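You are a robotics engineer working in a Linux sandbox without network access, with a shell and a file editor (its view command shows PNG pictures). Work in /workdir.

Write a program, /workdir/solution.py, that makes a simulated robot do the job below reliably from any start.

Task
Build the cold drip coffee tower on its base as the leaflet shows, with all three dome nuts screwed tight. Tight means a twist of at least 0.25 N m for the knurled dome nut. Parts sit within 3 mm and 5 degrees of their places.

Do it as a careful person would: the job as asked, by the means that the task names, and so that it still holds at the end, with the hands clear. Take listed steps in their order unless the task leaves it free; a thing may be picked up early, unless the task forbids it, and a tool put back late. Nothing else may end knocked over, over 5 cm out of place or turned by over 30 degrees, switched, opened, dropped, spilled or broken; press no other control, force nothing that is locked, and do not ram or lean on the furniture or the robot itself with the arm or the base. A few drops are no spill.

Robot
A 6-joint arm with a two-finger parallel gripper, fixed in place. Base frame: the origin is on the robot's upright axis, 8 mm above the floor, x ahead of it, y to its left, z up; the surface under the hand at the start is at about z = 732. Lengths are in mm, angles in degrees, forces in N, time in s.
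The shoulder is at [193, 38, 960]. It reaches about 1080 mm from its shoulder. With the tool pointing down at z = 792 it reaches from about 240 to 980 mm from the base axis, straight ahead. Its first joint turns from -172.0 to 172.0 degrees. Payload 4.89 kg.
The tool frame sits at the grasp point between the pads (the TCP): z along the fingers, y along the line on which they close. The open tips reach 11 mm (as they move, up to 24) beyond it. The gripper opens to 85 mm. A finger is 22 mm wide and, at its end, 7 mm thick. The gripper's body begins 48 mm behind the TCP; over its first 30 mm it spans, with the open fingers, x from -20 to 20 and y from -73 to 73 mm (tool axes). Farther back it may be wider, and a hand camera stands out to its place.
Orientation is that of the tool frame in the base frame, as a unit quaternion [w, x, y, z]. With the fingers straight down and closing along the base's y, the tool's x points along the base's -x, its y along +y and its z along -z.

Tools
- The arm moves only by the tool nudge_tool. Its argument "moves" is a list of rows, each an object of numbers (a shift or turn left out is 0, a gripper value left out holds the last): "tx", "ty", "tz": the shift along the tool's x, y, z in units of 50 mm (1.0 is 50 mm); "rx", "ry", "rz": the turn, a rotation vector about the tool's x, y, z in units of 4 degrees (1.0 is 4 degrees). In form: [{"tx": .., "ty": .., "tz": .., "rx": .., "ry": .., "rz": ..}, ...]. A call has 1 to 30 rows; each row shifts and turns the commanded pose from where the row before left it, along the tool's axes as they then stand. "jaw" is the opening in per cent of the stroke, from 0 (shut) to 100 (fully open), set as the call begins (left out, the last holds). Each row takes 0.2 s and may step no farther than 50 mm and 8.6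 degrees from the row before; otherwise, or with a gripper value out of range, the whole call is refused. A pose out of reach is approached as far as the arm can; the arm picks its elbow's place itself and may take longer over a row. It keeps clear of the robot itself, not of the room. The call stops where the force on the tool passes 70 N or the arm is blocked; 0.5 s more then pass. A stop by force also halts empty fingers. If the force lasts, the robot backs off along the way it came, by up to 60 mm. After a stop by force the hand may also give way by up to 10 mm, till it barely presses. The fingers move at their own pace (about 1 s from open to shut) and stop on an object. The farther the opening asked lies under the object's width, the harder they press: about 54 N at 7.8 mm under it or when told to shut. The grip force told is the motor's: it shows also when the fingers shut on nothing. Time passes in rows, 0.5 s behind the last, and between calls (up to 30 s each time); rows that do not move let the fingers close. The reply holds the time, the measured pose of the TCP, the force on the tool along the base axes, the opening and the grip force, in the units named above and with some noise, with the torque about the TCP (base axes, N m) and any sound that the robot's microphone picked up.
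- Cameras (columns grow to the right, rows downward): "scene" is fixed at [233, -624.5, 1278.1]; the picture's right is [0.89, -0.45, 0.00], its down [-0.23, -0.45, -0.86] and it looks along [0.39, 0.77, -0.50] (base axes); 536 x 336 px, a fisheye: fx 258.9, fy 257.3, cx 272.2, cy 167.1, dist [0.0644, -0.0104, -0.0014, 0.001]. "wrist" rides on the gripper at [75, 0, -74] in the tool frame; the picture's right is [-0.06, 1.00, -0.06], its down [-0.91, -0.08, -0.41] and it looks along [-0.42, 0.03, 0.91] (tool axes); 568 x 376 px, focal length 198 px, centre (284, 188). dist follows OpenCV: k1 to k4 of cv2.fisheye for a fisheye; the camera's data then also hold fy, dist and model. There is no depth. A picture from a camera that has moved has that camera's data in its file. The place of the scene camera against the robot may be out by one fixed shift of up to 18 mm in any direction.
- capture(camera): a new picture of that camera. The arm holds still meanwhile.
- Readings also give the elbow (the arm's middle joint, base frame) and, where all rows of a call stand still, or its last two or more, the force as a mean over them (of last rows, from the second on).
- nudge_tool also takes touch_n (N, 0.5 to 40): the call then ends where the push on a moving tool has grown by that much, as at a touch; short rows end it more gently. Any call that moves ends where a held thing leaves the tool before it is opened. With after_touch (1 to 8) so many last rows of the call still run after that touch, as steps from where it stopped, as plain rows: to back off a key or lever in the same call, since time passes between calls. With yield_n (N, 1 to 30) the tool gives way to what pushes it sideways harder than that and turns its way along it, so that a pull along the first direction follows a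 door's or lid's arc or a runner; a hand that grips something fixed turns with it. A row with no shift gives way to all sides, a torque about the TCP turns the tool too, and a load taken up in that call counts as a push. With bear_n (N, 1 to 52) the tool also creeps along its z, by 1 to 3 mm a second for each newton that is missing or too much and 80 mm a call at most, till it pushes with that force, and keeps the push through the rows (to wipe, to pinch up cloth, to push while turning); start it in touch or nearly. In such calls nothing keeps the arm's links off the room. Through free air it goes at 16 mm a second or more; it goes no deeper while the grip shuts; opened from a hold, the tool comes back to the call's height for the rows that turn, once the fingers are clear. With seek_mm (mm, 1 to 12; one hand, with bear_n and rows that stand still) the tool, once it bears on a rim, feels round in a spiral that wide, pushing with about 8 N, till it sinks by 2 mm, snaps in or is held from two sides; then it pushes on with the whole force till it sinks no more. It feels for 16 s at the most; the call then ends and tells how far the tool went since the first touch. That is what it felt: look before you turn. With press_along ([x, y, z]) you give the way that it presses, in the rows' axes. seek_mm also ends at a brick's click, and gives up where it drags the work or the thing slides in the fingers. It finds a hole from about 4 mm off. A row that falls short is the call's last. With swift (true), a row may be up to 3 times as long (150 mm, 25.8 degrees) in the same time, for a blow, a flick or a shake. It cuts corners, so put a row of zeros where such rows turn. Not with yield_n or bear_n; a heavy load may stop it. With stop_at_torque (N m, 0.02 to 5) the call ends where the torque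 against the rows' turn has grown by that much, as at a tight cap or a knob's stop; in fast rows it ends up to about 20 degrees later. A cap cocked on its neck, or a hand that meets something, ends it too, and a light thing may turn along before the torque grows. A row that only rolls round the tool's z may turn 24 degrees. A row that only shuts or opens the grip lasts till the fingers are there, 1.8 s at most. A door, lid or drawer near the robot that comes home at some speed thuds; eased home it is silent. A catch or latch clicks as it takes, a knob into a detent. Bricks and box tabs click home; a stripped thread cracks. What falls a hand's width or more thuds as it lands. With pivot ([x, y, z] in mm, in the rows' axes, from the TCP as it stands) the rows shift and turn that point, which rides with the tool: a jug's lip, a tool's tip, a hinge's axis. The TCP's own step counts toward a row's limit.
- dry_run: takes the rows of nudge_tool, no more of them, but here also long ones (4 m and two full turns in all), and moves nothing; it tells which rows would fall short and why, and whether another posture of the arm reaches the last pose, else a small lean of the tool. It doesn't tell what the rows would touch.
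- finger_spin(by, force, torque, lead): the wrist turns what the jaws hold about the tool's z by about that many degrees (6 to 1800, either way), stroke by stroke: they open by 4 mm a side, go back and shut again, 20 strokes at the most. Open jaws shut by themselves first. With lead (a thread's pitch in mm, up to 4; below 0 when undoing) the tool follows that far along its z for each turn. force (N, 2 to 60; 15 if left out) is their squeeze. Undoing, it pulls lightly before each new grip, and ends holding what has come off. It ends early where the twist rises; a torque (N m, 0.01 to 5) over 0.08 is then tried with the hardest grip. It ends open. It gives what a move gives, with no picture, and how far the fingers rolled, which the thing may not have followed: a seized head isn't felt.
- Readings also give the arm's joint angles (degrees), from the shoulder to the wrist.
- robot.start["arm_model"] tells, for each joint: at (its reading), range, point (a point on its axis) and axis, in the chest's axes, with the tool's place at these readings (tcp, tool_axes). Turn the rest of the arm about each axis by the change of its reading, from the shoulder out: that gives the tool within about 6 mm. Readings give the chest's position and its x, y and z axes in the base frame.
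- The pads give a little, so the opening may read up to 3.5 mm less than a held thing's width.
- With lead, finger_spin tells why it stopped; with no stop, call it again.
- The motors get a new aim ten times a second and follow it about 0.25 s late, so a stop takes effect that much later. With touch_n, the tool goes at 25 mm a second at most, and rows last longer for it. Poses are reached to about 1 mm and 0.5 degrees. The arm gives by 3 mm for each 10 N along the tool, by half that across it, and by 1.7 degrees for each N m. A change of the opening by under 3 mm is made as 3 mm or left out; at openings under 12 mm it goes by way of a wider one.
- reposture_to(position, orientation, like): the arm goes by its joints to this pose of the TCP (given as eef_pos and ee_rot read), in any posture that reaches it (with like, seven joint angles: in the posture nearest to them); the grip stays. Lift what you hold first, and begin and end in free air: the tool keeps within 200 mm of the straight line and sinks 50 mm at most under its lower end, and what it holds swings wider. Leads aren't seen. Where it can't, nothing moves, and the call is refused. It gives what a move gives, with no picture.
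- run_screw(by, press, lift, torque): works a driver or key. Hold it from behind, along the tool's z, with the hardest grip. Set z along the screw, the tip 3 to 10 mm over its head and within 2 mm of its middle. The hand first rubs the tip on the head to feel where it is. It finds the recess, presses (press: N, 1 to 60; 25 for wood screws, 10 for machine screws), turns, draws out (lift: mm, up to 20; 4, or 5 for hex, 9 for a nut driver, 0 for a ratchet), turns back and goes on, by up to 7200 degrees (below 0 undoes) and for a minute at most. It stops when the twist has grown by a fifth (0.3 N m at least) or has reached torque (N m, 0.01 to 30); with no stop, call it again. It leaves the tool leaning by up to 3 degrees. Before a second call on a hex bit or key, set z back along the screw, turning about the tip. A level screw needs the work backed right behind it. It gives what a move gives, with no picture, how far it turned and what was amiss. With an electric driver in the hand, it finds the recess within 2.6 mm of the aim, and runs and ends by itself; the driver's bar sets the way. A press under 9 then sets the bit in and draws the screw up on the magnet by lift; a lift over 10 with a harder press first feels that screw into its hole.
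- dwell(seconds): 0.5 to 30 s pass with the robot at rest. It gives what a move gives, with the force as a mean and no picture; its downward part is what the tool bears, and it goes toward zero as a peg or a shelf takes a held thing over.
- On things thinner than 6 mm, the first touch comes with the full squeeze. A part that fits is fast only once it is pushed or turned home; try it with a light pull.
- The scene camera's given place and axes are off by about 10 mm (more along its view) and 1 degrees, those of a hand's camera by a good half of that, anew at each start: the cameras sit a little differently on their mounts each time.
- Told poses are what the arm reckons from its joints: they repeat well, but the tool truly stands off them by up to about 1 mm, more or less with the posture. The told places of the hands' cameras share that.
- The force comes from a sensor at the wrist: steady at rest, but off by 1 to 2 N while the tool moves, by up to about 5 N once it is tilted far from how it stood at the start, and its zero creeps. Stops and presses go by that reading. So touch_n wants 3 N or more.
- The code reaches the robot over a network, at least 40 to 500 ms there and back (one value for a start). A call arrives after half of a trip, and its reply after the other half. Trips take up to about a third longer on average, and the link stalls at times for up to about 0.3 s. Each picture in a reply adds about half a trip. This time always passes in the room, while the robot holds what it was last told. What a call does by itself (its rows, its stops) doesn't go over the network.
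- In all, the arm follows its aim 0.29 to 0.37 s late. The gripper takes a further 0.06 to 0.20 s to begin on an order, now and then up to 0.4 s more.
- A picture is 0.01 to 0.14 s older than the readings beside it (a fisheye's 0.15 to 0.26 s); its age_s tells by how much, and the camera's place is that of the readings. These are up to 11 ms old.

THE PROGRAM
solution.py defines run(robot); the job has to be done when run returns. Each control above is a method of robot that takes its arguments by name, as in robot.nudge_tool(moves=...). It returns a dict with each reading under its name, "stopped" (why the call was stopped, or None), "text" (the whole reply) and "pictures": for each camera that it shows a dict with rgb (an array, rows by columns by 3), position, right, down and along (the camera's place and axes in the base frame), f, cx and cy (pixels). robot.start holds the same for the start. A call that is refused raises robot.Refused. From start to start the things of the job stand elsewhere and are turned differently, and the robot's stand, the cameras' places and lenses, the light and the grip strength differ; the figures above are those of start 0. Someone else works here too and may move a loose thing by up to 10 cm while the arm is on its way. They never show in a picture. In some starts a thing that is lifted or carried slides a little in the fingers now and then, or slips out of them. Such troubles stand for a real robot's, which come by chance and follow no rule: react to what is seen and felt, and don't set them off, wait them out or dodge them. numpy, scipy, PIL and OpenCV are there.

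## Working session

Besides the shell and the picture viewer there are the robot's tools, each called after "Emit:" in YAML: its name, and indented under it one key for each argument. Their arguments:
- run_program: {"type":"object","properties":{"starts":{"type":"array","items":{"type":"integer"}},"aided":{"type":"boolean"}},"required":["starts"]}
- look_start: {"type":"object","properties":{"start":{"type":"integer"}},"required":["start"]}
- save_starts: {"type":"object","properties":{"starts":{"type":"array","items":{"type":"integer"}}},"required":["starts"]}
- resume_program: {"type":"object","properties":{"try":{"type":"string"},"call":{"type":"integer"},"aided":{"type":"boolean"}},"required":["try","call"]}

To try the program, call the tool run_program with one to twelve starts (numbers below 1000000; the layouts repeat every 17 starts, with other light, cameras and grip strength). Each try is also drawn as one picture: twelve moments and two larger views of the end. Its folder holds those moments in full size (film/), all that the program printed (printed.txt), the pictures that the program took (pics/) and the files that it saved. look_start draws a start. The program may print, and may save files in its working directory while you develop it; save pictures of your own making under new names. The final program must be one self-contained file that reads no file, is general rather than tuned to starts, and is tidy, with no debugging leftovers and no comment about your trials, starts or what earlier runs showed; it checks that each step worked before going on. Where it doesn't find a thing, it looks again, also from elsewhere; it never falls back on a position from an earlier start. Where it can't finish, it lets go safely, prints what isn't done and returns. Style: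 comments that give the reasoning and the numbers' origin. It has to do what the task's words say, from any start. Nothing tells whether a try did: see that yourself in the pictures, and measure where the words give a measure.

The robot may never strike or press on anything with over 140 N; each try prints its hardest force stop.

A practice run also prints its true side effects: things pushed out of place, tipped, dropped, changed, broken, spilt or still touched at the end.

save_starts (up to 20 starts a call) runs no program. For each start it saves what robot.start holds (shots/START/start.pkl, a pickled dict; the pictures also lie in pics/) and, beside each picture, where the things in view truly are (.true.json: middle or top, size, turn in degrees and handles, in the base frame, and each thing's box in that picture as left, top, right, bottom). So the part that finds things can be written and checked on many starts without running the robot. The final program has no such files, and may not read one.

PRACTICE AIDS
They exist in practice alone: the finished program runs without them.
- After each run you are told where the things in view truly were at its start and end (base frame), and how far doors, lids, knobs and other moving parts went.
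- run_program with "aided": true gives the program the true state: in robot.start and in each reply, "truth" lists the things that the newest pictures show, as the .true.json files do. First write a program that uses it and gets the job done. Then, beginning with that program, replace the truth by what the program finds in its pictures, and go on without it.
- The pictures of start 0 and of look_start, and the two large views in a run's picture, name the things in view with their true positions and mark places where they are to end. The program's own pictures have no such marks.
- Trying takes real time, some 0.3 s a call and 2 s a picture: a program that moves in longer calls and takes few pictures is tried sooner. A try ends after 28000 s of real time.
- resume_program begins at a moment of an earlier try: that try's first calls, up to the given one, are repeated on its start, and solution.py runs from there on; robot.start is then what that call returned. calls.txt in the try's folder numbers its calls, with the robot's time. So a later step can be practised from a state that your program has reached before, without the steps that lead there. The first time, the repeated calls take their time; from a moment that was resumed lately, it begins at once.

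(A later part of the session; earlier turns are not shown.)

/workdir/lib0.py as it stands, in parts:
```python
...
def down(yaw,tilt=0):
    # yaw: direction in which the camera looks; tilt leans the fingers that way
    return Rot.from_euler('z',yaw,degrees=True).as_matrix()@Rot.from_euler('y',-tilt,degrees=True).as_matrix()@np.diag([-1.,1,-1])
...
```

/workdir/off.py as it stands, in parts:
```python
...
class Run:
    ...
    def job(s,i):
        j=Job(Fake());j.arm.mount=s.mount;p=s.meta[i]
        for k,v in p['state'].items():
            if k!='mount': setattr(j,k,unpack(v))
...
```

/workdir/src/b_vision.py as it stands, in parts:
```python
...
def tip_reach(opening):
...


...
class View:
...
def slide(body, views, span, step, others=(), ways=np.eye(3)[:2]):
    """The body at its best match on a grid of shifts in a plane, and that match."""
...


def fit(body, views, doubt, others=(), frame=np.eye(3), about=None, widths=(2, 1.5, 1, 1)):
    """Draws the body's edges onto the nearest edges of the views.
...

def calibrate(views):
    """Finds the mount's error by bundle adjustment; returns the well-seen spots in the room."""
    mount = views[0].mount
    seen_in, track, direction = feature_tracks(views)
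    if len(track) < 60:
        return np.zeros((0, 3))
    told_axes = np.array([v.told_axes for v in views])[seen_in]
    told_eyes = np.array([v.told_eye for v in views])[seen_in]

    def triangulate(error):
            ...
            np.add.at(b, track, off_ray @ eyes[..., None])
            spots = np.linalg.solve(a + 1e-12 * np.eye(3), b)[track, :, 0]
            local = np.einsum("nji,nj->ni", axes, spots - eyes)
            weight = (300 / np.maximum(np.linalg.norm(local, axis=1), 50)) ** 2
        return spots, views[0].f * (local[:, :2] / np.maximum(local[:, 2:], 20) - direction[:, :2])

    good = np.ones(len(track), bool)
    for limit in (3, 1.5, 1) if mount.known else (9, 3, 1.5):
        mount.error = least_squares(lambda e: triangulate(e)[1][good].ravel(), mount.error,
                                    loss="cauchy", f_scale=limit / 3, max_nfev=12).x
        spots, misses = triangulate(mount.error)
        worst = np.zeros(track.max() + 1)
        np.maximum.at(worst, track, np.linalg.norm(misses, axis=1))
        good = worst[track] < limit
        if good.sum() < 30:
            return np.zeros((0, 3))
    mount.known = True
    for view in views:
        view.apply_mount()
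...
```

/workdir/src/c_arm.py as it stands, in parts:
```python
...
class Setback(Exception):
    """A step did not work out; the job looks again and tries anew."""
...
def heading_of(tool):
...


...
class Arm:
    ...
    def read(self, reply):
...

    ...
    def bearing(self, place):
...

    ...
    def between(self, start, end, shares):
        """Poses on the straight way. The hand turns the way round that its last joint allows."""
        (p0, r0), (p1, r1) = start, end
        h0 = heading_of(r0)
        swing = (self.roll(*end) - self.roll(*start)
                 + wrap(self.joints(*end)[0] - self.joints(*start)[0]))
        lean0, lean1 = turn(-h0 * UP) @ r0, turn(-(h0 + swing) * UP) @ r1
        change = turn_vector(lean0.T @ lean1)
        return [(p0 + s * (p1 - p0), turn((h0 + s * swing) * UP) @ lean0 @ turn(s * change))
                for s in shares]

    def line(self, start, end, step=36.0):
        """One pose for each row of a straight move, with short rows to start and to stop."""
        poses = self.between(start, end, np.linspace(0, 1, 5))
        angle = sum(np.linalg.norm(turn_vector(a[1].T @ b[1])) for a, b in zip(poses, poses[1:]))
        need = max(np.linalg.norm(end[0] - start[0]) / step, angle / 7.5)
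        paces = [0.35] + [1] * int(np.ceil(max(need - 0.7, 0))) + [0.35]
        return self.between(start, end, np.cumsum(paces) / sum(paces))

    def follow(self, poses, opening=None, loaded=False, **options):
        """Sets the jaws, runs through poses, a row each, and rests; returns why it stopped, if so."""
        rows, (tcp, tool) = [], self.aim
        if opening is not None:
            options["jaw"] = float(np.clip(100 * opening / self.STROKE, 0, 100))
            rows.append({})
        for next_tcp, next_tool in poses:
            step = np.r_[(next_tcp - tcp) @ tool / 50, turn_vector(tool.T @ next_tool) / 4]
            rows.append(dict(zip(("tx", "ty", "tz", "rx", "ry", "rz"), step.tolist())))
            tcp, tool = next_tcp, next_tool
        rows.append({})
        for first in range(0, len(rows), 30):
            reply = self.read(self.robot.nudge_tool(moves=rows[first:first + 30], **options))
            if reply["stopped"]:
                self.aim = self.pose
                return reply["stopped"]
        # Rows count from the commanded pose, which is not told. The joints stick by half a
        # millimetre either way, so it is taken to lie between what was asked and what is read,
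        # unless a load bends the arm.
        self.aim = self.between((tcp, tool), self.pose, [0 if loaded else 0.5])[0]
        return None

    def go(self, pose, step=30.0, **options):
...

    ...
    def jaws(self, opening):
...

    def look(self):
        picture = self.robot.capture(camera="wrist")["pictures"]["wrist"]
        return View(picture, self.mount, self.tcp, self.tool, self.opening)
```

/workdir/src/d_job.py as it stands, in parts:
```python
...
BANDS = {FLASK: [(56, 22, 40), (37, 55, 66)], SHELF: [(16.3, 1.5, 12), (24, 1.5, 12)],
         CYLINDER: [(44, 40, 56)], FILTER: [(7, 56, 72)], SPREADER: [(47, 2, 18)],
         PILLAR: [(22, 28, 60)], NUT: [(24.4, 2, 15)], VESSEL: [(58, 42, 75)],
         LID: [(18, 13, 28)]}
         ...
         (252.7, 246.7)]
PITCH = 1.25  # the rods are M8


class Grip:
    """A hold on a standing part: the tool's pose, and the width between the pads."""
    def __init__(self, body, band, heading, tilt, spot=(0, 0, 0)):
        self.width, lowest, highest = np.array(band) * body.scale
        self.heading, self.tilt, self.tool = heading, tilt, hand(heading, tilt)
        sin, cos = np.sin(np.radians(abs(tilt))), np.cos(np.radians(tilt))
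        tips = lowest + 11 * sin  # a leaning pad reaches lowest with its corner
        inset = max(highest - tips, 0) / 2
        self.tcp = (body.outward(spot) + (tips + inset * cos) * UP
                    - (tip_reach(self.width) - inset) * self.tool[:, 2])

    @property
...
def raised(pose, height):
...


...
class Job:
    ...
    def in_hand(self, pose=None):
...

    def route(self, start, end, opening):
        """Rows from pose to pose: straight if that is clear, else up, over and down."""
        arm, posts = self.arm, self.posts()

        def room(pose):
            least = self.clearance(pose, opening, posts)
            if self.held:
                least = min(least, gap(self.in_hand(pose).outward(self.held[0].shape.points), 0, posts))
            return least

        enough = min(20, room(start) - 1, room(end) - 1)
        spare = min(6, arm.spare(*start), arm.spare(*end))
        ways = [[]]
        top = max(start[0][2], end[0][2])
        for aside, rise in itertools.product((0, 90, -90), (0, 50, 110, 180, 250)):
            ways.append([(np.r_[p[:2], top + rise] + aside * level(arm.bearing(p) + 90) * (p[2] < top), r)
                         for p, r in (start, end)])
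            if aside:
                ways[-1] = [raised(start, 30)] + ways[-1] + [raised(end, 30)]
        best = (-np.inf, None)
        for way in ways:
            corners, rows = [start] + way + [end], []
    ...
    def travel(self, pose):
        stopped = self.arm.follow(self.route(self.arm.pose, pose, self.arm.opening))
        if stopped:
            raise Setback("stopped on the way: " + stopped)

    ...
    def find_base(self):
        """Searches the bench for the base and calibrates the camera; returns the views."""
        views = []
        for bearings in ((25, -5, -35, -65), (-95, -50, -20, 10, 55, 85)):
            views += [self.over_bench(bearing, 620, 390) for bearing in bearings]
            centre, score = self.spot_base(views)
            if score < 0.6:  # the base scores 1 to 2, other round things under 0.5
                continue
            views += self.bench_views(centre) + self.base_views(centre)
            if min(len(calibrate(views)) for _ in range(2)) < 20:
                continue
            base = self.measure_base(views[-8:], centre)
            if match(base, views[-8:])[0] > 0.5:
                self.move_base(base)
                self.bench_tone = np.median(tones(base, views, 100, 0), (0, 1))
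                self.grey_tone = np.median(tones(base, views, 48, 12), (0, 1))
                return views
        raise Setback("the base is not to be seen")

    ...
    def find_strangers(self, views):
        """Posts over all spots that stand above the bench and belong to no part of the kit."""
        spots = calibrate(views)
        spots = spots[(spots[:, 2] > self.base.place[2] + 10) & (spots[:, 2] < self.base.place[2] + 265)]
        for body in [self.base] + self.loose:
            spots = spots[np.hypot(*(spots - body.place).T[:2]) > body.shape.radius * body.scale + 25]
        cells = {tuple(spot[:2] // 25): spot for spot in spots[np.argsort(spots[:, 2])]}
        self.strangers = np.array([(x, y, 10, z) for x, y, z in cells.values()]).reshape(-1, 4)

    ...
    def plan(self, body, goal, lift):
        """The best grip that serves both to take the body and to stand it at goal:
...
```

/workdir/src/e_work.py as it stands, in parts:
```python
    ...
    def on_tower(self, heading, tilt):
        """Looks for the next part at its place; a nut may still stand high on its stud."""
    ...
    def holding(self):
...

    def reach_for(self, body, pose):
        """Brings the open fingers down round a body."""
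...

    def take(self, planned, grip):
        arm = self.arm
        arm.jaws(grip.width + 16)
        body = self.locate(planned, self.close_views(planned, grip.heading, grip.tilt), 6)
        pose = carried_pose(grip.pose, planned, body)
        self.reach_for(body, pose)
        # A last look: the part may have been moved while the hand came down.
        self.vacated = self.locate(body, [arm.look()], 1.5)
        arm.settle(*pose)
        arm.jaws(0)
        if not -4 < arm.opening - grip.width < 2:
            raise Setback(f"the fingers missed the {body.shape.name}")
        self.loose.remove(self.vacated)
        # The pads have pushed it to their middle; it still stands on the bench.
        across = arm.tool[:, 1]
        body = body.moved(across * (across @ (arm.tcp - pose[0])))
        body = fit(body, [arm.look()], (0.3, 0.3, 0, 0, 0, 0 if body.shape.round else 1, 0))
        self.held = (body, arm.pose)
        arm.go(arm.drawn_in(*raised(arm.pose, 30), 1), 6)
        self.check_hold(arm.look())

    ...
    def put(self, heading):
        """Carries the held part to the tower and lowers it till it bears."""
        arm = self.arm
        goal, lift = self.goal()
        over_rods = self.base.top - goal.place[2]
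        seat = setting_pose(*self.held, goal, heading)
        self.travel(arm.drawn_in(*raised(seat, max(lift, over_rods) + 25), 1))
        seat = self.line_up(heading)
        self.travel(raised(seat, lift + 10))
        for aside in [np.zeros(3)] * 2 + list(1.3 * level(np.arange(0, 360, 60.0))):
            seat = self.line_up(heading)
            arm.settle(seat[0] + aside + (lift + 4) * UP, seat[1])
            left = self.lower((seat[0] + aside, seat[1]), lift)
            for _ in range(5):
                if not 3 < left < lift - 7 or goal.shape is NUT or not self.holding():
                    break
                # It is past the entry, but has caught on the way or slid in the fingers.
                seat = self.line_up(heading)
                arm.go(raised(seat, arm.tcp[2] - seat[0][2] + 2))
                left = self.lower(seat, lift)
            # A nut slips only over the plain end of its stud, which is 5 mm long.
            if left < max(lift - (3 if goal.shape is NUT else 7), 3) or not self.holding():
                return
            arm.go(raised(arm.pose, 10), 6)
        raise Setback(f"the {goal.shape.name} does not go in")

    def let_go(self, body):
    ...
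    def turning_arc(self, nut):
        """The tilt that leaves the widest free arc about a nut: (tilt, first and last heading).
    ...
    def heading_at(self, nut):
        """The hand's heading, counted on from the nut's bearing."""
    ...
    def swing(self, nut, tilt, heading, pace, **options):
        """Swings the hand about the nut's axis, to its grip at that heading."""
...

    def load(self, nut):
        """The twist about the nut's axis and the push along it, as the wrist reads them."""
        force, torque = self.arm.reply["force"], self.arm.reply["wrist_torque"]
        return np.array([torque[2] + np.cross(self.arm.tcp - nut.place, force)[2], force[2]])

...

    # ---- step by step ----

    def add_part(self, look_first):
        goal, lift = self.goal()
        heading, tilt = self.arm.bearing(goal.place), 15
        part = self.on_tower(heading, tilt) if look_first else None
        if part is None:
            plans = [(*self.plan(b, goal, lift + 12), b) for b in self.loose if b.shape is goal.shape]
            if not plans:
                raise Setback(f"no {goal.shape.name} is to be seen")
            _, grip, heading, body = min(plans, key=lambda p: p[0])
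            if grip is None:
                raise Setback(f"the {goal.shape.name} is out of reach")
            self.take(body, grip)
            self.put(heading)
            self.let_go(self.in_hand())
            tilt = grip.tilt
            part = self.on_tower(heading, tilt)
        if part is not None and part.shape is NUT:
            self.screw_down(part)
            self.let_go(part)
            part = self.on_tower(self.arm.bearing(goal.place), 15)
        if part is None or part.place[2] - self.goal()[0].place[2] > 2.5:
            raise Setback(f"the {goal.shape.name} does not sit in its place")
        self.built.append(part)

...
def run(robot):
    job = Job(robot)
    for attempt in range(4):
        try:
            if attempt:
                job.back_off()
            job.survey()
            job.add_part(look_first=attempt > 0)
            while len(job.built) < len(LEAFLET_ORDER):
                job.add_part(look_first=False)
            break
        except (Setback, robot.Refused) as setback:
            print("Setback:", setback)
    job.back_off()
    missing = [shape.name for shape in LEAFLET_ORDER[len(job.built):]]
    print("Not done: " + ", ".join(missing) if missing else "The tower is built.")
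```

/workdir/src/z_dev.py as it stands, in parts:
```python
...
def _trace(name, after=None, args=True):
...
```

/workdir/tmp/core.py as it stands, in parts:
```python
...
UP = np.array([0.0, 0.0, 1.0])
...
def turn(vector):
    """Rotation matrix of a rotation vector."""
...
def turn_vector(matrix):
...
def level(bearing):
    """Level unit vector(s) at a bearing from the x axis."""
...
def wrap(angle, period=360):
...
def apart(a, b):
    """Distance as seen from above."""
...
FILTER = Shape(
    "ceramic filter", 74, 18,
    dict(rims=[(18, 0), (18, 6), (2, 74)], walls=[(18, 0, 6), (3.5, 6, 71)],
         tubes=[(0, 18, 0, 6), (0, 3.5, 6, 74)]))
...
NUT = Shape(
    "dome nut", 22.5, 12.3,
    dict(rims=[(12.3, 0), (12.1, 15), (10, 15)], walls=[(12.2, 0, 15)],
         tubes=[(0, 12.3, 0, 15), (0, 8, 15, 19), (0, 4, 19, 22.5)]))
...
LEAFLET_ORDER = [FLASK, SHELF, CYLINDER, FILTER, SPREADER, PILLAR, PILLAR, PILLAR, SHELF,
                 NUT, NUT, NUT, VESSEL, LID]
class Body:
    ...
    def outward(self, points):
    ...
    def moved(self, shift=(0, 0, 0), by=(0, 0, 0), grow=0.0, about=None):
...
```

```bash
cd /workdir && cat src/z_dev.py traces.py mk.py lg.sh off.py; cat x1.py | head -60; ls runs | tail -20
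```

```text
# ======================= development wrapper =======================
import pickle, time, traceback, base64, zlib
np.set_printoptions(suppress=True, linewidth=220, precision=2)
_SH = {s.name: s for s in LEAFLET_ORDER + [BASE]}
_TN = {FLASK: 'drip flask', SHELF: 'tower shelf', CYLINDER: 'coffee cylinder', FILTER: 'ceramic filter', SPREADER: 'drip spreader',
       PILLAR: 'tower pillar', NUT: 'knurled dome nut', VESSEL: 'water vessel', LID: 'tower lid', BASE: 'tower base'}
class _D: calls = 0; pics = []; lines = []; job = None; truth = None; clock = 0; marks = {}; depth = 0
def _log(*a):
    _D.lines.append('[c%d p%d t%.0f] ' % (_D.calls, len(_D.pics) - 1, _D.clock) + ' '.join(str(x) for x in a))
def _pack(x):
    if isinstance(x, Body): return ('BODY', x.shape.name, x.place.tolist(), x.axes.tolist(), float(x.scale))
    if isinstance(x, np.ndarray): return ('ARR', x.tolist(), x.shape)
    if isinstance(x, (list, tuple)): return type(x)(_pack(y) for y in x)
    if isinstance(x, np.generic): return x.item()
    return x if isinstance(x, (int, float, str, bool, type(None))) else None
def _unpack(x):
    if isinstance(x, tuple) and x and isinstance(x[0], str):
        if x[0] == 'BODY': return Body(_SH[x[1]], *x[2:])
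        if x[0] == 'ARR': return np.array(x[1]).reshape(x[2])
    if isinstance(x, (list, tuple)): return type(x)(_unpack(y) for y in x)
    return x
def _state():
    j = _D.job
    d = {k: _pack(v) for k, v in vars(j).items() if k != 'arm'}
    d['mount'] = _pack(j.arm.mount.error)
    return d
def _true(b):
    best = None
    for o in _D.truth or []:
        if o['name'] == _TN[b.shape] and 'centre' in o:
            c = np.r_[o['centre'][:2], o['foot_top_z'][0]]
            if b.shape is SHELF: c = c - 16.5 * b.scale * level(o['yaw'] + 90.)
            if best is None or np.linalg.norm(c - b.place) < np.linalg.norm(best[0] - b.place): best = (c, o)
    return '' if best is None else ' err%s tilt%s' % ((b.place - best[0]).round(1), best[1].get('tilt'))
def _show(x):
    if isinstance(x, Body): return '%s@%s lean%.1f%s%s' % (x.shape.name, x.place.round(2), x.lean, '' if x.shape.round else ' yaw%.2f' % bearing_of(x.axes[:, 0]), _true(x))
    if isinstance(x, Grip): return 'grip(h%.0f t%.0f w%.1f)' % (heading_of(x.tool), x.tilt, x.width)
    if isinstance(x, View): return 'view'
    if isinstance(x, np.ndarray) and x.shape == (3, 3): return 'R(h%.0f t%.0f)' % (heading_of(x), np.degrees(np.arccos(np.clip(-x[2, 2], -1, 1))))
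    if isinstance(x, (list, tuple)): return '(' + ', '.join(_show(y) for y in x) + ')' if len(x) < 5 else '(%d)' % len(x)
    if isinstance(x, (float, np.floating)): return '%.2f' % x
    return str(x)
class _Robot:
    def __init__(s, r): s.r = r; s.start = r.start; s.Refused = r.Refused
    def __getattr__(s, name):
        f = getattr(s.r, name)
        def call(**kw):
            _D.calls += 1
            r = f(**kw)
            _D.clock = r.get('clock', _D.clock)
            if name == 'capture':
                a = _D.job.arm; p = dict(r['pictures'][kw['camera']]); _D.truth = r.get('truth')
                p.update(tcp=a.tcp.copy(), R=a.tool.copy(), opening=a.opening, truth=r.get('truth'), call=_D.calls, state=_state())
                _D.pics.append(p)
            else:
                o = {k: (len(v) if k == 'moves' else np.round(np.asarray(v, float), 2)) for k, v in kw.items()}
                _log('    .', name, ' '.join('%s=%s' % kv for kv in o.items()), '->', r.get('eef_pos'), 'F', r.get('force'), 'T', r.get('wrist_torque'), 'o', r.get('opening'), r.get('gripper_force'), (r.get('stopped') or '')[:110],
                     {k: v for k, v in r.items() if not k.startswith('stopped') and k not in ('stopped', 'text', 'clock', 'eef_pos', 'ee_rot', 'force', 'wrist_torque', 'opening', 'gripper_force', 'joint angles', 'elbow', 'chest position', 'chest axes', 'pictures', 'truth', 'mean force', "joints allow a turn about the tool's z of")} or '',
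                     repr(r['text'][:600]) if name not in ('nudge_tool', 'dwell') or 'seek_mm' in kw else '')
            return r
        return call
def _trace(name, after=None, args=True):
    if not hasattr(Job, name): return
    f = getattr(Job, name)
    def g(self, *a, **k):
        if name in ('add_part', 'recover', 'tighten', 'put'):
            _D.marks[_D.calls] = _state(); _log('MARK', name, _D.calls, 'built', len(self.built))
        try:
            r = f(self, *a, **k)
        except Setback as e:
            _log('!!', name, 'Setback:', e); raise
        _log(name, _show(list(a)) if args else '', '=>', _show(r), after(self, a, r) if after else '')
        return r
    setattr(Job, name, g)
#TRACES
_init = Job.__init__
_RESUME = None
def _init2(self, robot):
    _init(self, robot); _D.job = self
    if _RESUME:
        d = pickle.loads(base64.b64decode(_RESUME))
        self.arm.mount.error = _unpack(d.pop('mount')); self.arm.mount.known = True
        for k, v in d.items(): setattr(self, k, _unpack(v))
Job.__init__ = _init2
_run = run
#EXTRA
def run(robot):
    t = time.time(); c = time.process_time()
    try:
        _run(_Robot(robot))
    except Exception:
        print(traceback.format_exc()[-200:]); _log(traceback.format_exc())
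    open('log.txt', 'w').write('\n'.join(_D.lines) + '\n')
    for p in _D.pics: p['rgb'] = None
    pickle.dump(_D.pics, open('meta.pkl', 'wb')); pickle.dump(_D.marks, open('marks.pkl', 'wb'))
    print('built', len(_D.job.built), 'calls', _D.calls, 'pics', len(_D.pics), 'clock %.0f real %.0f cpu %.0f' % (_D.clock, time.time() - t, time.process_time() - c))
_trace('survey', lambda j, a, r: '\n  base ' + _show(j.base) + ' k%.3f mount %s' % (j.base.scale, j.arm.mount.error))
_trace('find_parts', lambda j, a, r: ''.join('\n  ' + _show(b) for b in j.loose), False)
_trace('plan', args=False)
_trace('locate', args=False)
_trace('take', lambda j, a, r: _show(a[1]), False)
_trace('check_hold', lambda j, a, r: _show(j.in_hand()) + ' m%.2f' % match(j.in_hand(), [a[0]])[0] + ' intool %s' % ((j.in_hand().place - j.arm.tcp) @ j.arm.tool).round(1), False)
_trace('recheck_base', lambda j, a, r: _show(j.base) + ' m%.2f' % match(j.base, a[0], others=j.built + ([j.in_hand()] if j.held else []))[0], False)
_trace('lower', args=False)
_trace('on_tower', lambda j, a, r: ' rel %s off %s' % (j.base.inward(r.place), r.place - j.goal()[0].place) if r else '', False)
for _n in ('put', 'add_part', 'turning_arc', 'put_back', 'back_off'): _trace(_n, args=False)
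_trace('tighten', args=False)
_ps = plainly_seen
def plainly_seen(body, views, others):
    _log('seen?', _show(body), 'm%.2f' % match(body, views, others=others)[0]); return _ps(body, views, others)
#!/usr/bin/env python3
"""mk.py [final] | [resume RUN CALL] [extra FILE]"""
import sys,glob,pickle,base64
a=sys.argv[1:]
s=''.join(open(f).read() for f in sorted(glob.glob('/workdir/src/[a-y]_*.py')))
if 'final' not in a:
    d=open('/workdir/src/z_dev.py').read().replace('#TRACES',open('/workdir/traces.py').read())
    if 'resume' in a:
        i=a.index('resume');m=pickle.load(open(glob.glob('/workdir/runs/'+a[i+1]+'*')[0]+'/marks.pkl','rb'))
        d=d.replace('_RESUME = None','_RESUME = %r'%base64.b64encode(pickle.dumps(m[int(a[i+2])])).decode())
    if 'extra' in a: d=d.replace('#EXTRA',open(a[a.index('extra')+1]).read())
    s+=d
compile(s,'solution.py','exec')
open('/workdir/solution.py','w').write(s);print(len(s.splitlines()),'lines')
#!/bin/bash
# lg.sh RUN FROMCALL TOCALL [width]
awk -v a=$2 -v b=$3 '{c=substr($1,3)+0} /^\[c/{on=(c>=a&&c<=b)} on' /workdir/runs/$1/log.txt | sed 's/nudge_tool //; s/    \. //; s/=> None//; s/stopped in row \([0-9]*\): the force on the tool changed.*/TOUCH \1/; s/  */ /g; s/, / /g' | cut -c1-${4:-170}
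import pickle,glob,time,sys,os
import numpy as np
np.set_printoptions(suppress=True,linewidth=200,precision=2)
open('/workdir/tmp/core.py','w').write(''.join(open(f).read() for f in sorted(glob.glob('/workdir/src/[a-y]_*.py'))));exec(compile(open('/workdir/tmp/core.py').read(),'/workdir/tmp/core.py','exec'))
from mont import mont
NAMES={'drip flask':FLASK,'tower shelf':SHELF,'coffee cylinder':CYLINDER,'ceramic filter':FILTER,'drip spreader':SPREADER,'tower pillar':PILLAR,'knurled dome nut':NUT,'water vessel':VESSEL,'tower lid':LID,'tower base':BASE}
def loadviews(d,error=None):
    v=pickle.load(open(d+'/views.pkl','rb'));m=Mount()
    if error is not None: m.error=error;m.known=True
    return [View(p,m,p['tcp'],p['R'],p['opening']) for p in v if 'fy' not in p],v
def draw(view,bodies,K=3,crop=None,others=()):
    im=cv2.resize(view.rgb,None,fx=K,fy=K,interpolation=cv2.INTER_CUBIC)
    for b in bodies:
        for u in view.pixels(view.edges_of(b,others)[0]): cv2.circle(im,tuple(((u+.5)*K).astype(int)),0 if K<3 else 1,(0,255,0),-1)
    c,_=cv2.findContours(cv2.resize(view.free.astype(np.uint8),None,fx=K,fy=K,interpolation=0),cv2.RETR_LIST,cv2.CHAIN_APPROX_NONE);cv2.drawContours(im,c,-1,(255,0,0))
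    if crop:
        u=np.clip((view.pixels(bodies[0].middle)*K).astype(int),crop*K,np.array(im.shape[1::-1])-crop*K);im=im[u[1]-crop*K:u[1]+crop*K,u[0]-crop*K:u[0]+crop*K]
    return im
from PIL import Image
_SH={s.name:s for s in LEAFLET_ORDER+[BASE]}
def unpack(x):
    if isinstance(x, tuple) and x and isinstance(x[0], str):
        if x[0] == 'BODY': return Body(_SH[x[1]], *x[2:])
        if x[0] == 'ARR': return np.array(x[1]).reshape(x[2])
    if isinstance(x, (list, tuple)): return type(x)(unpack(y) for y in x)
    return x
class Fake:
    start=pickle.load(open('/workdir/shots/0/start.pkl','rb'))
class Run:
    def __init__(s,name):
        s.d=sorted(glob.glob('/workdir/runs/'+name+'*'),key=len)[0];s.meta=pickle.load(open(s.d+'/meta.pkl','rb'))
        s.mount=Mount();s.mount.error=unpack(s.meta[-1]['state']['mount']);s.mount.known=True
    def view(s,i):
        p=dict(s.meta[i]);p['rgb']=np.array(Image.open(sorted(glob.glob(s.d+'/pics/*_wrist.png'),key=lambda f:(len(f),f))[-len(s.meta):][i]).convert('RGB'))
        return View(p,s.mount,p['tcp'],p['R'],p['opening'])
    def job(s,i):
        j=Job(Fake());j.arm.mount=s.mount;p=s.meta[i]
        for k,v in p['state'].items():
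            if k!='mount': setattr(j,k,unpack(v))
        j.arm.tcp,j.arm.tool,j.arm.opening=p['tcp'],p['R'],p['opening']
        return j
    def truth(s,i,name=''):
        return [o for o in s.meta[i]['truth'] or [] if name in o['name']]
def _run(robot):
    j=Job(robot);a=j.arm
    for n,o in ((7,28.8),(3,28.8),(3,0),(7,0),(1,0),(3,20),(3,33)):
        r=robot.nudge_tool(moves=[{}]*n,jaw=o/.851);r2=robot.nudge_tool(moves=[{}]*3)
        print(n,o,r['opening'],r['gripper_force'],r2['gripper_force'],r['clock'],r2['clock'])
        robot.nudge_tool(moves=[{}]*3,jaw=62)
007_start113
008_start114
008_start115
008_start116
008_start117
008_start118
009_start1
010_start1
011_start1
012_start1
013_start13
013_start2
013_start4
013_start8
014_start13
015_start13
016_start0
016_start13
016_start15
016_start16
```

```bash
cd /workdir && tail -40 runs/016_start0/log.txt | cut -c1-260; echo; tail -12 runs/016_start16/log.txt | cut -c1-260; cat t6.py
```

```text
[c305 p109 t561] recheck_base  => True base@[ 919.72 -143.98  732.04] lean0.1 yaw71.69 err[-0.3  0.   0. ] tilt0 m0.53
[c306 p109 t563]     . nudge_tool moves=3 -> [960.2, -192.5, 964.4] F [1.8, 0.6, -0.7] T [-0.1, 0.24, 0.0] o 24.0 53.4   
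[c307 p109 t564]     . nudge_tool moves=3 -> [959.8, -192.5, 964.0] F [1.1, 0.6, -0.7] T [-0.1, 0.17, -0.02] o 24.0 53.8   
[c308 p109 t565]     . nudge_tool moves=3 -> [959.9, -192.5, 964.3] F [1.1, 0.7, -0.9] T [-0.11, 0.16, -0.01] o 24.0 53.8   
[c309 p109 t568]     . nudge_tool moves=9 touch_n=5.0 -> [959.5, -192.7, 954.9] F [1.9, -1.2, -2.7] T [-0.02, 0.13, 0.0] o 24.0 54.1   
[c310 p109 t569]     . nudge_tool moves=2 touch_n=5.0 -> [959.5, -192.7, 954.9] F [1.5, -0.3, 0.3] T [0.03, 0.17, -0.01] o 24.0 53.7 stopped in row 2: the force on the tool changed by as much as was asked; the commanded pose now lies on the ro  
[c310 p109 t569] lower  => 7.74 
[c310 p109 t569] put  => None 
[c311 p109 t570]     . nudge_tool moves=2 jaw=38.78 -> [959.5, -192.7, 954.9] F [1.1, 0.4, 0.0] T [-0.06, 0.18, 0.01] o 33.2 0.0   
[c312 p109 t572]     . nudge_tool moves=5 -> [959.8, -192.8, 984.5] F [1.0, 0.4, -1.1] T [-0.07, 0.12, -0.02] o 33.2 0.1   
[c313 p109 t575]     . nudge_tool moves=14 -> [912.1, -181.9, 997.7] F [0.3, 0.5, 0.3] T [-0.06, 0.03, 0.01] o 33.2 0.0   
[c315 p110 t579]     . nudge_tool moves=14 -> [958.3, -191.9, 997.5] F [1.2, 0.5, -0.1] T [-0.07, 0.17, 0.0] o 33.2 0.1   
[c316 p111 t579] recheck_base  => True base@[ 919.86 -144.22  732.21] lean0.1 yaw71.94 err[-0.1 -0.2  0.2] tilt0 m0.51
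[c316 p111 t579] seen? dome nut@[ 963.49 -193.12  925.89] lean0.1 err[ 0.5 -0.1 -0.1] tilt0 m0.60
[c316 p111 t579] on_tower  => dome nut@[ 963.49 -193.12  925.89] lean0.1 err[ 0.5 -0.1 -0.1] tilt0  rel [-33.05 -57.13 196.05] off [-0.04 -0.05  6.28]
[c316 p111 t579] turning_arc  => (25, 57.94, -82.06) 
[c317 p111 t580]     . nudge_tool moves=2 jaw=38.92 -> [958.2, -192.0, 997.4] F [1.4, 0.8, -0.3] T [-0.12, 0.18, -0.01] o 33.2 0.1   
[c318 p111 t584]     . nudge_tool moves=12 -> [957.6, -200.2, 981.7] F [2.0, 0.5, -0.1] T [-0.04, 0.28, 0.12] o 33.2 0.2   
[c319 p111 t586]     . nudge_tool moves=7 touch_n=5.0 -> [959.2, -200.1, 954.4] F [1.8, 0.6, 0.4] T [-0.09, 0.25, 0.1] o 33.2 0.1   
[c320 p111 t587]     . nudge_tool moves=3 swift=0.0 jaw=38.92 -> [959.2, -200.2, 954.3] F [1.6, 0.9, -0.1] T [-0.1, 0.22, 0.08] o 33.2 0.0   
[c321 p111 t593]     . nudge_tool moves=21 swift=0.0 stop_at_torque=0.13 jaw=0.0 -> [962.1, -186.0, 953.9] F [-0.3, -1.3, -0.3] T [0.02, -0.11, 0.03] o 23.5 54.5 stopped in row 21: the torque grew by the amount asked; the commanded pose is now the measured one
[c321 p111 t593] MARK tighten 321 built 9
[c321 p111 t593] tighten  => 0.00 
[c321 p111 t593] Traceback (most recent call last):
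  File "solution.py", line 1525, in run
    _run(_Robot(robot))
    ~~~~^^^^^^^^^^^^^^^
  File "solution.py", line 1413, in run
    job.add_part(look_first=False)
    ~~~~~~~~~~~~^^^^^^^^^^^^^^^^^^
  File "solution.py", line 1490, in g
    r = f(self, *a, **k)
  File "solution.py", line 1386, in add_part
    self.screw_down(part)
    ~~~~~~~~~~~~~~~^^^^^^
  File "solution.py", line 1343, in screw_down
    if twist >= TIGHT:
                ^^^^^
NameError: name 'TIGHT' is not defined


[c107 p50 t232]     . nudge_tool moves=13 -> [641.9, -211.8, 1129.4] F [-0.2, -0.1, -0.3] T [0.02, -0.04, -0.01] o 72.3 0.0   
[c109 p51 t236]     . nudge_tool moves=13 -> [670.6, 107.9, 1128.3] F [0.3, -0.6, 0.0] T [0.1, 0.03, 0.0] o 72.3 0.0   
[c111 p52 t240]     . nudge_tool moves=19 -> [414.3, 507.5, 1128.5] F [0.1, -0.2, -0.3] T [0.03, 0.02, -0.01] o 72.3 0.1   
[c113 p53 t244]     . nudge_tool moves=13 -> [113.3, 617.0, 1127.9] F [0.0, -0.4, -0.6] T [0.08, 0.02, 0.0] o 72.3 0.1   
[c114 p54 t244] !! survey Setback: the base is not to be seen
[c115 p54 t249]     . nudge_tool moves=8 -> [112.8, 616.4, 1186.0] F [-0.5, -0.2, -0.8] T [0.04, -0.06, 0.0] o 72.3 0.0   
[c115 p54 t249] back_off  => None 
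[c116 p54 t252]     . nudge_tool moves=30 -> [188.7, 375.7, 1149.1] F [0.1, 0.2, -0.6] T [-0.02, 0.02, -0.01] o 72.3 0.0  {'out of reach, approached as far as the arm can': "row 10 (row 10: the arm would meet the robot's body; short by 21.0 mm and 3.0 degrees)
[c117 p54 t254]     . nudge_tool moves=7 -> [344.4, 388.8, 1128.0] F [-0.1, 0.0, -0.3] T [0.01, -0.02, 0.0] o 72.3 0.0   
[c120 p55 t262]     . nudge_tool moves=30 -> [111.8, 626.9, 1220.0] F [0.7, 0.0, -0.6] T [0.02, 0.1, 0.01] o 72.3 0.0   
[c121 p55 t263]     . nudge_tool moves=5 -> [85.4, 653.6, 1231.0] F [0.1, 0.1, -0.6] T [0.02, 0.0, 0.01] o 72.3 0.1   
[c121 p55 t263] back_off  => None 
from off import *
import json
class Fake:
    start=pickle.load(open('shots/0/start.pkl','rb'))
BASES={0:(920,-145,-139),1:(829,-117,-163),2:(896,-119,-135),3:(792,-344,None),4:(963,25,-139),5:(830,-62,-141),6:(907,-63,-171),7:(814,-69,-111),8:(615,-538,-138),9:(804,-34,-161),10:(845,17,-68),11:(968,-136,None),12:(919,-112,-130),13:(714,-281,-122),14:(850,-146,-117),15:(948,-136,None),16:(964,-188,None)}
def layout(L):
    j=Job(Fake());T=json.load(open(f'shots/{L}/pics/000_scene.true.json'))['things']
    k=[o for o in T if o['name']=='tower shelf'][0]['size'][0]/138.4;z=T[0]['foot_top_z'][0]
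    x,y,a=BASES[L]
    if a is None:
        V,v=loadviews(glob.glob(f'runs/00[78]_start{102+L}')[0]);b=max((slide(Body(BASE,(x,y,z),turn(a*UP),k),V[1:2],12,2) for a in range(0,120,3)),key=lambda t:t[1])[0];a=bearing_of(b.axes[:,0])-90
    j.base=Body(BASE,(x,y,z),turn((a+90)*UP),k)
    j.loose=[Body(NAMES[o['name']],np.r_[o['centre'][:2],z]-(16.5*k*level(o['yaw']+90.) if 'shelf' in o['name'] else 0),turn((o['yaw']+90)*UP),k) for o in T if o['name'] in NAMES and o['name']!='tower base']
    return j
if __name__=='__main__':
  for L in range(17):
    t=time.time();j=layout(L);line='%d D%d y%d '%(L,apart(j.base.place,j.arm.shoulder),wrap(bearing_of(j.base.axes[:,0])-j.arm.bearing(j.base.place),120))
    for shape in LEAFLET_ORDER:
        g,lift=j.goal();c=[b for b in j.loose if b.shape is shape]
        if c:
            b=min(c,key=lambda b:apart(b.place,j.arm.shoulder));cost,grip,h=j.plan(b,g,lift+15)
            if grip: line+='%s%s %d/%d '%(shape.name[-3:],'' if abs(grip.width/b.scale-BANDS[shape][0][0])<.1 else '2',grip.tilt,cost)
            else:
                line+='**%s** '%shape.name
            j.loose.remove(b)
        j.built.append(g)
    print(line,round(time.time()-t))
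```

```bash
cd /workdir && cp -r src tmp/src_016 && python3 - <<'EOF'
import re
def sub(f,a,b,n=1):
    s=open(f).read(); assert s.count(a)>=1,(f,a); open(f,'w').write(s.replace(a,b) if n==0 else s.replace(a,b,n))
B,C,D,E='src/b_vision.py','src/c_arm.py','src/d_job.py','src/e_work.py'
sub(B,'''def calibrate(views):
    """Finds the mount's error by bundle adjustment; returns the well-seen spots in the room."""''','''def room_spots(views, calibrate=False):
    """The well-seen spots in the room. To calibrate, the mount's error is adjusted till the
    rays to each spot meet; that needs views with large turns and tilts between them."""''')
sub(B,'''        mount.error = least_squares(lambda e: triangulate(e)[1][good].ravel(), mount.error,
                                    loss="cauchy", f_scale=limit / 3, max_nfev=12).x
''','''        if calibrate:
            mount.error = least_squares(lambda e: triangulate(e)[1][good].ravel(), mount.error,
                                        loss="cauchy", f_scale=limit / 3, max_nfev=12).x
''')
sub(D,'min(len(calibrate(views)) for','min(len(room_spots(views, calibrate=True)) for')
sub(D,'spots = calibrate(views)','spots = room_spots(views)')
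sub(C,'''        """Poses on the straight way. The hand turns the way round that its last joint allows."""
        (p0, r0), (p1, r1) = start, end
        h0 = heading_of(r0)
''','''        """Poses on the direct way, which bends round the robot. The hand turns the way round
        that its last joint allows."""
        (p0, r0), (p1, r1) = start, end
        h0, sweep = heading_of(r0), wrap(self.bearing(p1) - self.bearing(p0)) * UP
        p0, p1 = p0 - self.shoulder, turn(-sweep) @ (p1 - self.shoulder)
''')
sub(C,'''        return [(p0 + s * (p1 - p0), turn((h0 + s * swing) * UP) @ lean0 @ turn(s * change))
                for s in shares]
''','''        return [(self.shoulder + turn(s * sweep) @ (p0 + s * (p1 - p0)),
                 turn((h0 + s * swing) * UP) @ lean0 @ turn(s * change)) for s in shares]
''')
sub(C,'One pose for each row of a straight move','One pose for each row of a direct move')
sub(C,'''        rows, (tcp, tool) = [], self.aim
        if opening is not None:
            options["jaw"] = float(np.clip(100 * opening / self.STROKE, 0, 100))
            rows.append({})
        for next_tcp, next_tool in poses:
            step = np.r_[(next_tcp - tcp) @ tool / 50, turn_vector(tool.T @ next_tool) / 4]
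            rows.append(dict(zip(("tx", "ty", "tz", "rx", "ry", "rz"), step.tolist())))
            tcp, tool = next_tcp, next_tool
        rows.append({})
        for first in range(0, len(rows), 30):
            reply = self.read(self.robot.nudge_tool(moves=rows[first:first + 30], **options))
            if reply["stopped"]:
                self.aim = self.pose
                return reply["stopped"]
''','''        poses = [self.aim] * (1 if opening is None else 2) + list(poses)
        poses.append(poses[-1])
        if opening is not None:
            options["jaw"] = float(np.clip(100 * opening / self.STROKE, 0, 100))
        for first in range(0, len(poses) - 1, 30):
            batch, rows = poses[first:first + 31], []
            for (tcp, tool), (next_tcp, next_tool) in zip(batch, batch[1:]):
                step = np.r_[(next_tcp - tcp) @ tool / 50, turn_vector(tool.T @ next_tool) / 4]
                rows.append(dict(zip(("tx", "ty", "tz", "rx", "ry", "rz"), step.round(6).tolist())))
            reply = self.read(self.robot.nudge_tool(moves=rows, **options))
            if reply["stopped"] or np.linalg.norm(self.tcp - batch[-1][0]) > 15:
                self.aim = self.pose
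                return reply["stopped"] or "the arm fell short"
''')
sub(C,'self.between((tcp, tool), self.pose,','self.between(poses[-1], self.pose,')
sub(D,'''        sin, cos = np.sin(np.radians(abs(tilt))), np.cos(np.radians(tilt))
        tips = lowest + 11 * sin  # a leaning pad reaches lowest with its corner
        inset = max(highest - tips, 0) / 2
        self.tcp = (body.outward(spot) + (tips + inset * cos) * UP
                    - (tip_reach(self.width) - inset) * self.tool[:, 2])
''','''        # A leaning pad, 22 mm wide, reaches lowest with one corner. The middle of its level
        # chord, a little higher up, goes on the spot, so that shutting does not shift the part.
        slope, height = np.tan(np.radians(abs(tilt) + 1e-6)), min(highest - lowest, 11)
        ahead = min(height / slope, 22 * np.hypot(1, slope) - height * slope)
        way = -1 if tilt < 0 else 1
        corner = body.outward(spot) + lowest * UP - way * level(heading) * (ahead - height * slope) / 2
        self.tcp = corner - 11 * way * self.tool[:, 0] - tip_reach(self.width) * self.tool[:, 2]
''')
sub(D,'PITCH = 1.25  # the rods are M8\n','''PITCH = 1.25  # the rods are M8
TIGHT = 0.4  # N m: well over the 0.25 asked for, and about what the loose base withstands
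''')
sub(D,'''        ways = [[]]
        top =''','''        ways = [[]] if apart(start[0], end[0]) < 60 else []
        top =''')
sub(D,'"""Rows from pose to pose: straight if that is clear, else up, over and down."""','"""Rows from pose to pose: direct if that is short and clear, else up, over and down."""')
sub(D,'self.route(self.arm.pose, pose,','self.route(self.arm.aim, pose,')
s=open(E).read()
i,j=s.index('    def load(self, nut):'),s.index('    # ---- step by step')
s=s[:i]+'''    def twist(self, nut, readings):
        """The twist about the nut's axis, as a mean: one reading scatters by 0.02 to 0.03 N m."""
        replies = [self.arm.reply] + [self.arm.rest() for _ in range(readings - 1)]
        lever = (self.arm.tcp - nut.place) / 1000
        return np.mean([r["wrist_torque"][2] + np.cross(lever, r["force"])[2] for r in replies])

    def screw_down(self, nut):
        """Runs a nut from where it stands on its stud down to the shelf, and tightens it."""
        arm, seated = self.arm, self.goal()[0]
        width, height = BANDS[NUT][0][0] * nut.scale, nut.place[2] - seated.place[2]
        seated = seated.moved((nut.middle - seated.place) * [1, 1, 0])
        tilt, first, last = self.turning_arc(seated)
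        pace, snug = 7.5 if tilt else 22, height < 0.8
        # A free nut takes 0.04 N m; with a leaning hand the force's drift reads as twist too.
        limit = 0.13 + 0.25 * np.sin(np.radians(tilt))
        arm.jaws(width + 9)
        self.reach_for(nut, Grip(seated.moved(height * UP), BANDS[NUT][0], first, tilt).pose)
        for _ in range(int((height + 3) / PITCH * 360 / (first - last)) + 6):
            nut = seated.moved(height * UP)
            self.swing(nut, tilt, first, pace, opening=width + 9)
            if snug and self.tighten(nut, tilt, last):
                return
            # The last turn goes slowly, as the stop comes 0.3 s late.
            lower = max(height - PITCH * (first - last) / 360, 0)
            snug = self.swing(seated.moved(lower * UP), tilt, last, pace if lower > 1 else 6,
                              opening=0, loaded=True, stop_at_torque=limit)
            height = max(height - PITCH * (first - self.heading_at(nut)) / 360, 0)
            if abs(arm.opening - width) > 4:
                raise Setback("the fingers have lost the nut")
        raise Setback("the nut does not get tight")

    def tighten(self, nut, tilt, last):
        """Grips the nut and turns it in steps of 3 degrees while the twist grows, by some
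        0.06 N m each; tells whether it got tight."""
        zero, twists = self.twist(nut, 4), [0, 0, 0]
        self.arm.jaws(0)
        while self.heading_at(nut) - 3 > last and twists[-1] < TIGHT:
            self.swing(nut, tilt, self.heading_at(nut) - 3, 4, loaded=True)
            twists.append(self.twist(nut, 3) - zero)
            if len(twists) > 5 and twists[-1] < twists[-4] + 0.05:
                break
        return np.mean(twists[-2:]) > 0.3 or twists[-1] >= TIGHT

'''+s[j:]
open(E,'w').write(s)
sub(C,'''    def look(self):''','''    def rest(self):
        return self.read(self.robot.dwell(seconds=0.5))

    def look(self):''')
sub(E,'''        body = fit(body, [arm.look()], (0.3, 0.3, 0, 0, 0, 0 if body.shape.round else 1, 0))
''','''        view = arm.look()
        if not body.shape.round:
            body = max((slide(body.moved(by=a * UP), [view], 4, 1) for a in range(-8, 9, 2)),
                       key=lambda found: found[1])[0]
        body = fit(body, [view], (0.3, 0.3, 0, 0, 0, 0, 0) if body.shape.round else (1, 1, 0, 0, 0, 2, 0))
''')
sub(E,'''        """Carries the held part to the tower and lowers it till it bears."""''','''        """Carries the held part to the tower and lowers it till it bears; tells whether it
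        did so at the height of its seat."""''')
sub(E,'''or not self.holding():
                return
            arm.go(raised(arm.pose, 10), 6)''','''or not self.holding():
                return abs(left) < 2 and self.holding()
            arm.go(raised(arm.pose, 10), 6)''')
sub(E,'''    def add_part(self, look_first):
        goal, lift = self.goal()
        heading, tilt = self.arm.bearing(goal.place), 15
        part = self.on_tower(heading, tilt) if look_first else None
        if part is None:
            plans = [(*self.plan(b, goal, lift + 12), b) for b in self.loose if b.shape is goal.shape]
''','''    def add_part(self):
        goal, lift = self.goal()
        part, spares = None, [b for b in self.loose if b.shape is goal.shape]
        if len(spares) < LEAFLET_ORDER[len(self.built):].count(goal.shape):
            # One is missing from the bench: it may have got to its place before a setback.
            part = self.on_tower(self.arm.bearing(goal.place), 15)
        if part is None:
            plans = [(*self.plan(b, goal, lift + 12), b) for b in spares]
''')
sub(E,'''            self.put(heading)
            self.let_go(self.in_hand())
            tilt = grip.tilt
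            part = self.on_tower(heading, tilt)
''','''            felt = self.put(heading)
            self.let_go(self.in_hand())
            part = self.on_tower(heading, grip.tilt)
            if part is None and felt and goal.shape is FILTER:
                part = self.goal()[0]  # white behind glass, it hardly shows
''')
sub(E,'''            job.add_part(look_first=attempt > 0)
''','')
sub(E,'job.add_part(look_first=False)','job.add_part()')
open('traces.py','a').write("_trace('twist', args=False)\n")
EOF
python3 t6.py && ./mk.py resume 016_start0 321 && python3 -c "
import pickle;print(sorted(pickle.load(open('/workdir/runs/016_start0/marks.pkl','rb'))))"; tail -12 runs/016_start0/calls.txt | cut -c1-100
```

```text
0 D872 y-39 ask 2/17 elf 0/13 der 0/12 ter 0/13 der 0/19 lar 14/16 lar 6/15 lar 22/19 elf2 45/45 nut 11/16 nut 4/14 nut 0/13 sel 2/13 lid 6/13  5
1 D777 y55 ask 2/18 elf 0/13 der 0/12 ter 0/12 der 0/19 lar 0/14 lar 0/14 lar 0/14 elf 11/18 nut 0/14 nut 0/13 nut 0/13 sel 0/12 lid 0/12  5
2 D844 y-36 ask 2/16 elf 0/13 der 0/12 ter 0/12 der 8/21 lar 11/16 lar 2/14 lar 0/14 elf 2/14 nut 8/15 nut 0/13 nut 0/13 sel 0/12 lid 2/13  4
3 D808 y-52 ask 2/17 elf 0/13 der 0/12 ter 0/12 der 0/19 lar 0/14 lar 0/14 lar 0/14 elf 22/17 nut 0/14 nut 0/13 nut 8/15 sel 0/12 lid 0/12  5
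4 D903 y-50 ask 2/16 elf 6/14 der 6/13 ter 8/14 der 6/20 lar 18/18 lar 18/17 lar 0/14 elf 14/16 nut 18/17 nut 14/16 nut 0/13 sel 11/14 lid 14/15  7
5 D772 y-46 ask 2/16 elf 0/14 der 0/12 ter 0/12 der 0/19 lar 0/14 lar 0/14 lar 0/14 elf2 40/31 nut 0/14 nut 0/13 nut 0/13 sel 0/12 lid 0/12  4
6 D849 y43 ask 2/16 elf 0/13 der 0/12 ter 0/12 der 0/20 lar 11/16 lar 4/15 lar 0/14 elf 30/20 nut 8/14 nut 2/13 nut 0/13 sel 14/15 lid 2/13  5
7 D757 y-15 ask 4/22 elf 0/13 der 0/13 ter 0/12 der 0/20 lar 0/14 lar 0/14 lar 0/14 elf 14/16 nut 0/13 nut 0/13 nut 0/13 sel 0/12 lid 0/12  6
8 D772 y-3 ask 2/15 elf 0/14 der 0/12 ter 0/12 der 0/19 lar 0/14 lar 0/14 lar 0/14 elf 0/14 nut 0/13 nut 0/13 nut 0/13 sel 0/12 lid 0/12  4
9 D744 y51 ask 0/15 elf 8/15 der 0/12 ter 0/12 der 0/19 lar 0/14 lar 0/14 lar 0/14 elf 2/20 nut 0/13 nut 0/13 nut 0/13 sel 0/12 lid 0/12  4
10 D785 y20 ask 2/19 elf 0/13 der 0/13 ter 0/12 der 0/19 lar 0/14 lar 0/14 lar 0/14 elf 0/13 nut 0/13 nut 0/13 nut 0/13 sel 0/12 lid 0/12  4
11 D918 y-3 ask 2/17 elf 14/19 der 14/16 ter 11/15 der 8/22 lar 30/20 lar 8/16 lar 6/15 elf 30/21 nut 26/18 nut 6/14 sel 14/15 lid 18/16  7
12 D866 y-32 ask 4/22 elf 0/12 der 2/13 ter 0/12 der 11/22 lar 14/17 lar 2/15 lar 0/14 elf 40/33 nut 11/15 nut 2/14 nut 0/14 sel 0/13 lid 4/13  6
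13 D711 y-8 ask 2/16 elf 0/13 der 0/12 ter 0/12 der 0/19 lar 0/14 lar 0/14 lar 0/14 elf 0/13 nut 0/13 nut 0/13 nut 0/13 sel 0/12 lid 0/12  4
14 D803 y-16 ask 2/18 elf 0/13 der 0/12 ter 0/12 der 0/19 lar 2/15 lar 0/14 lar 0/14 elf2 40/32 nut 0/13 nut 0/13 nut 0/13 sel 0/12 lid 0/12  5
15 D898 y11 ask 0/14 elf 11/15 der 8/14 ter 8/14 der 6/20 lar 26/18 lar 6/15 lar 2/15 elf 26/18 nut 22/18 nut 4/14 nut 45/31 sel 11/14 lid 14/15  7
16 D923 y8 ask 4/19 elf 14/19 der 14/16 ter 11/15 der 8/23 lar 30/19 lar 11/16 lar 6/15 elf 35/20 nut 26/18 nut 8/14 nut 4/14 sel 14/15 lid 18/16  8
1539 lines
[42, 54, 69, 81, 97, 109, 124, 136, 150, 162, 176, 188, 202, 215, 234, 247, 261, 273, 288, 301, 321]
310 568.9 s nudge_tool
311 570.2 s nudge_tool
312 571.9 s nudge_tool
313 575.4 s nudge_tool
314 575.4 s capture
315 579.0 s nudge_tool
316 579.1 s capture
317 580.4 s nudge_tool
318 583.5 s nudge_tool
319 585.6 s nudge_tool
320 586.9 s nudge_tool
321 592.9 s nudge_tool
```

```bash
cd /workdir && ./mk.py && python3 - <<'EOF'
# crude undefined-name check
open('chk.py','w').write('''import ast,builtins,sys,symtable
src=open(sys.argv[1]).read()
top=symtable.symtable(src,'s','exec');g={s.get_name() for s in top.get_symbols() if s.is_assigned() or s.is_imported() or s.is_namespace()}
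used=set()
def walk(t):
    for s in t.get_symbols():
        if s.is_referenced() and (s.is_global() or t is top):
            used.add(s.get_name())
            if s.get_name() not in g and not hasattr(builtins,s.get_name()): print('undefined',s.get_name(),'in',t.get_name())
        if t.get_type()=='function' and s.is_local() and not s.is_referenced() and s.get_name() not in('_','self') and not any(s.get_name() in c.get_identifiers() for c in t.get_children()): print('unused local',s.get_name(),'in',t.get_name())
    for c in t.get_children(): walk(c)
walk(top);print('unused globals',g-used)
tree=ast.parse(src);attrs={n.attr for n in ast.walk(tree) if isinstance(n,ast.Attribute) and isinstance(n.ctx,ast.Load)}
defs={n.name for c in ast.walk(tree) if isinstance(c,ast.ClassDef) for n in c.body if isinstance(n,ast.FunctionDef)}|{n.attr for n in ast.walk(tree) if isinstance(n,ast.Attribute) and isinstance(n.ctx,ast.Store)}|{t.id for c in ast.walk(tree) if isinstance(c,ast.ClassDef) for n in c.body if isinstance(n,ast.Assign) for t in n.targets}
print('unused members',defs-attrs-{'__init__'})
for n in ast.walk(tree):
    if isinstance(n,ast.Attribute) and n.attr not in defs and (isinstance(n.value,ast.Name) and n.value.id in('self','arm','job','body','view','grip','nut','goal') or isinstance(n.value,ast.Attribute) and n.value.attr in('arm','base','shape')): print('no member',n.attr,n.lineno)
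''')
EOF
python3 -c "import off" && python3 chk.py tmp/core.py
```

```text
1539 lines
unused local key in gather
unused local .0 in genexpr
undefined self in top
unused local sides in hand_bars
unused local spacing in bar_points
unused local .0 in genexpr
unused local .0 in genexpr
unused local local in fit
unused local .0 in genexpr
unused local change in between
unused local .0 in genexpr
unused local but in posts
unused local spare in route
unused local top in route
unused local rise in route
unused local centre in bench_views
unused local height in bench_views
unused local .0 in genexpr
unused local .0 in genexpr
unused local .0 in genexpr
unused local .0 in genexpr
unused local .0 in genexpr
unused local tilt in grips
unused local band in grips
unused local .0 in genexpr
unused local doubt in check_hold
unused local .0 in genexpr
unused local lever in twist
unused local lift in add_part
unused globals {'run'}
unused members set()
```

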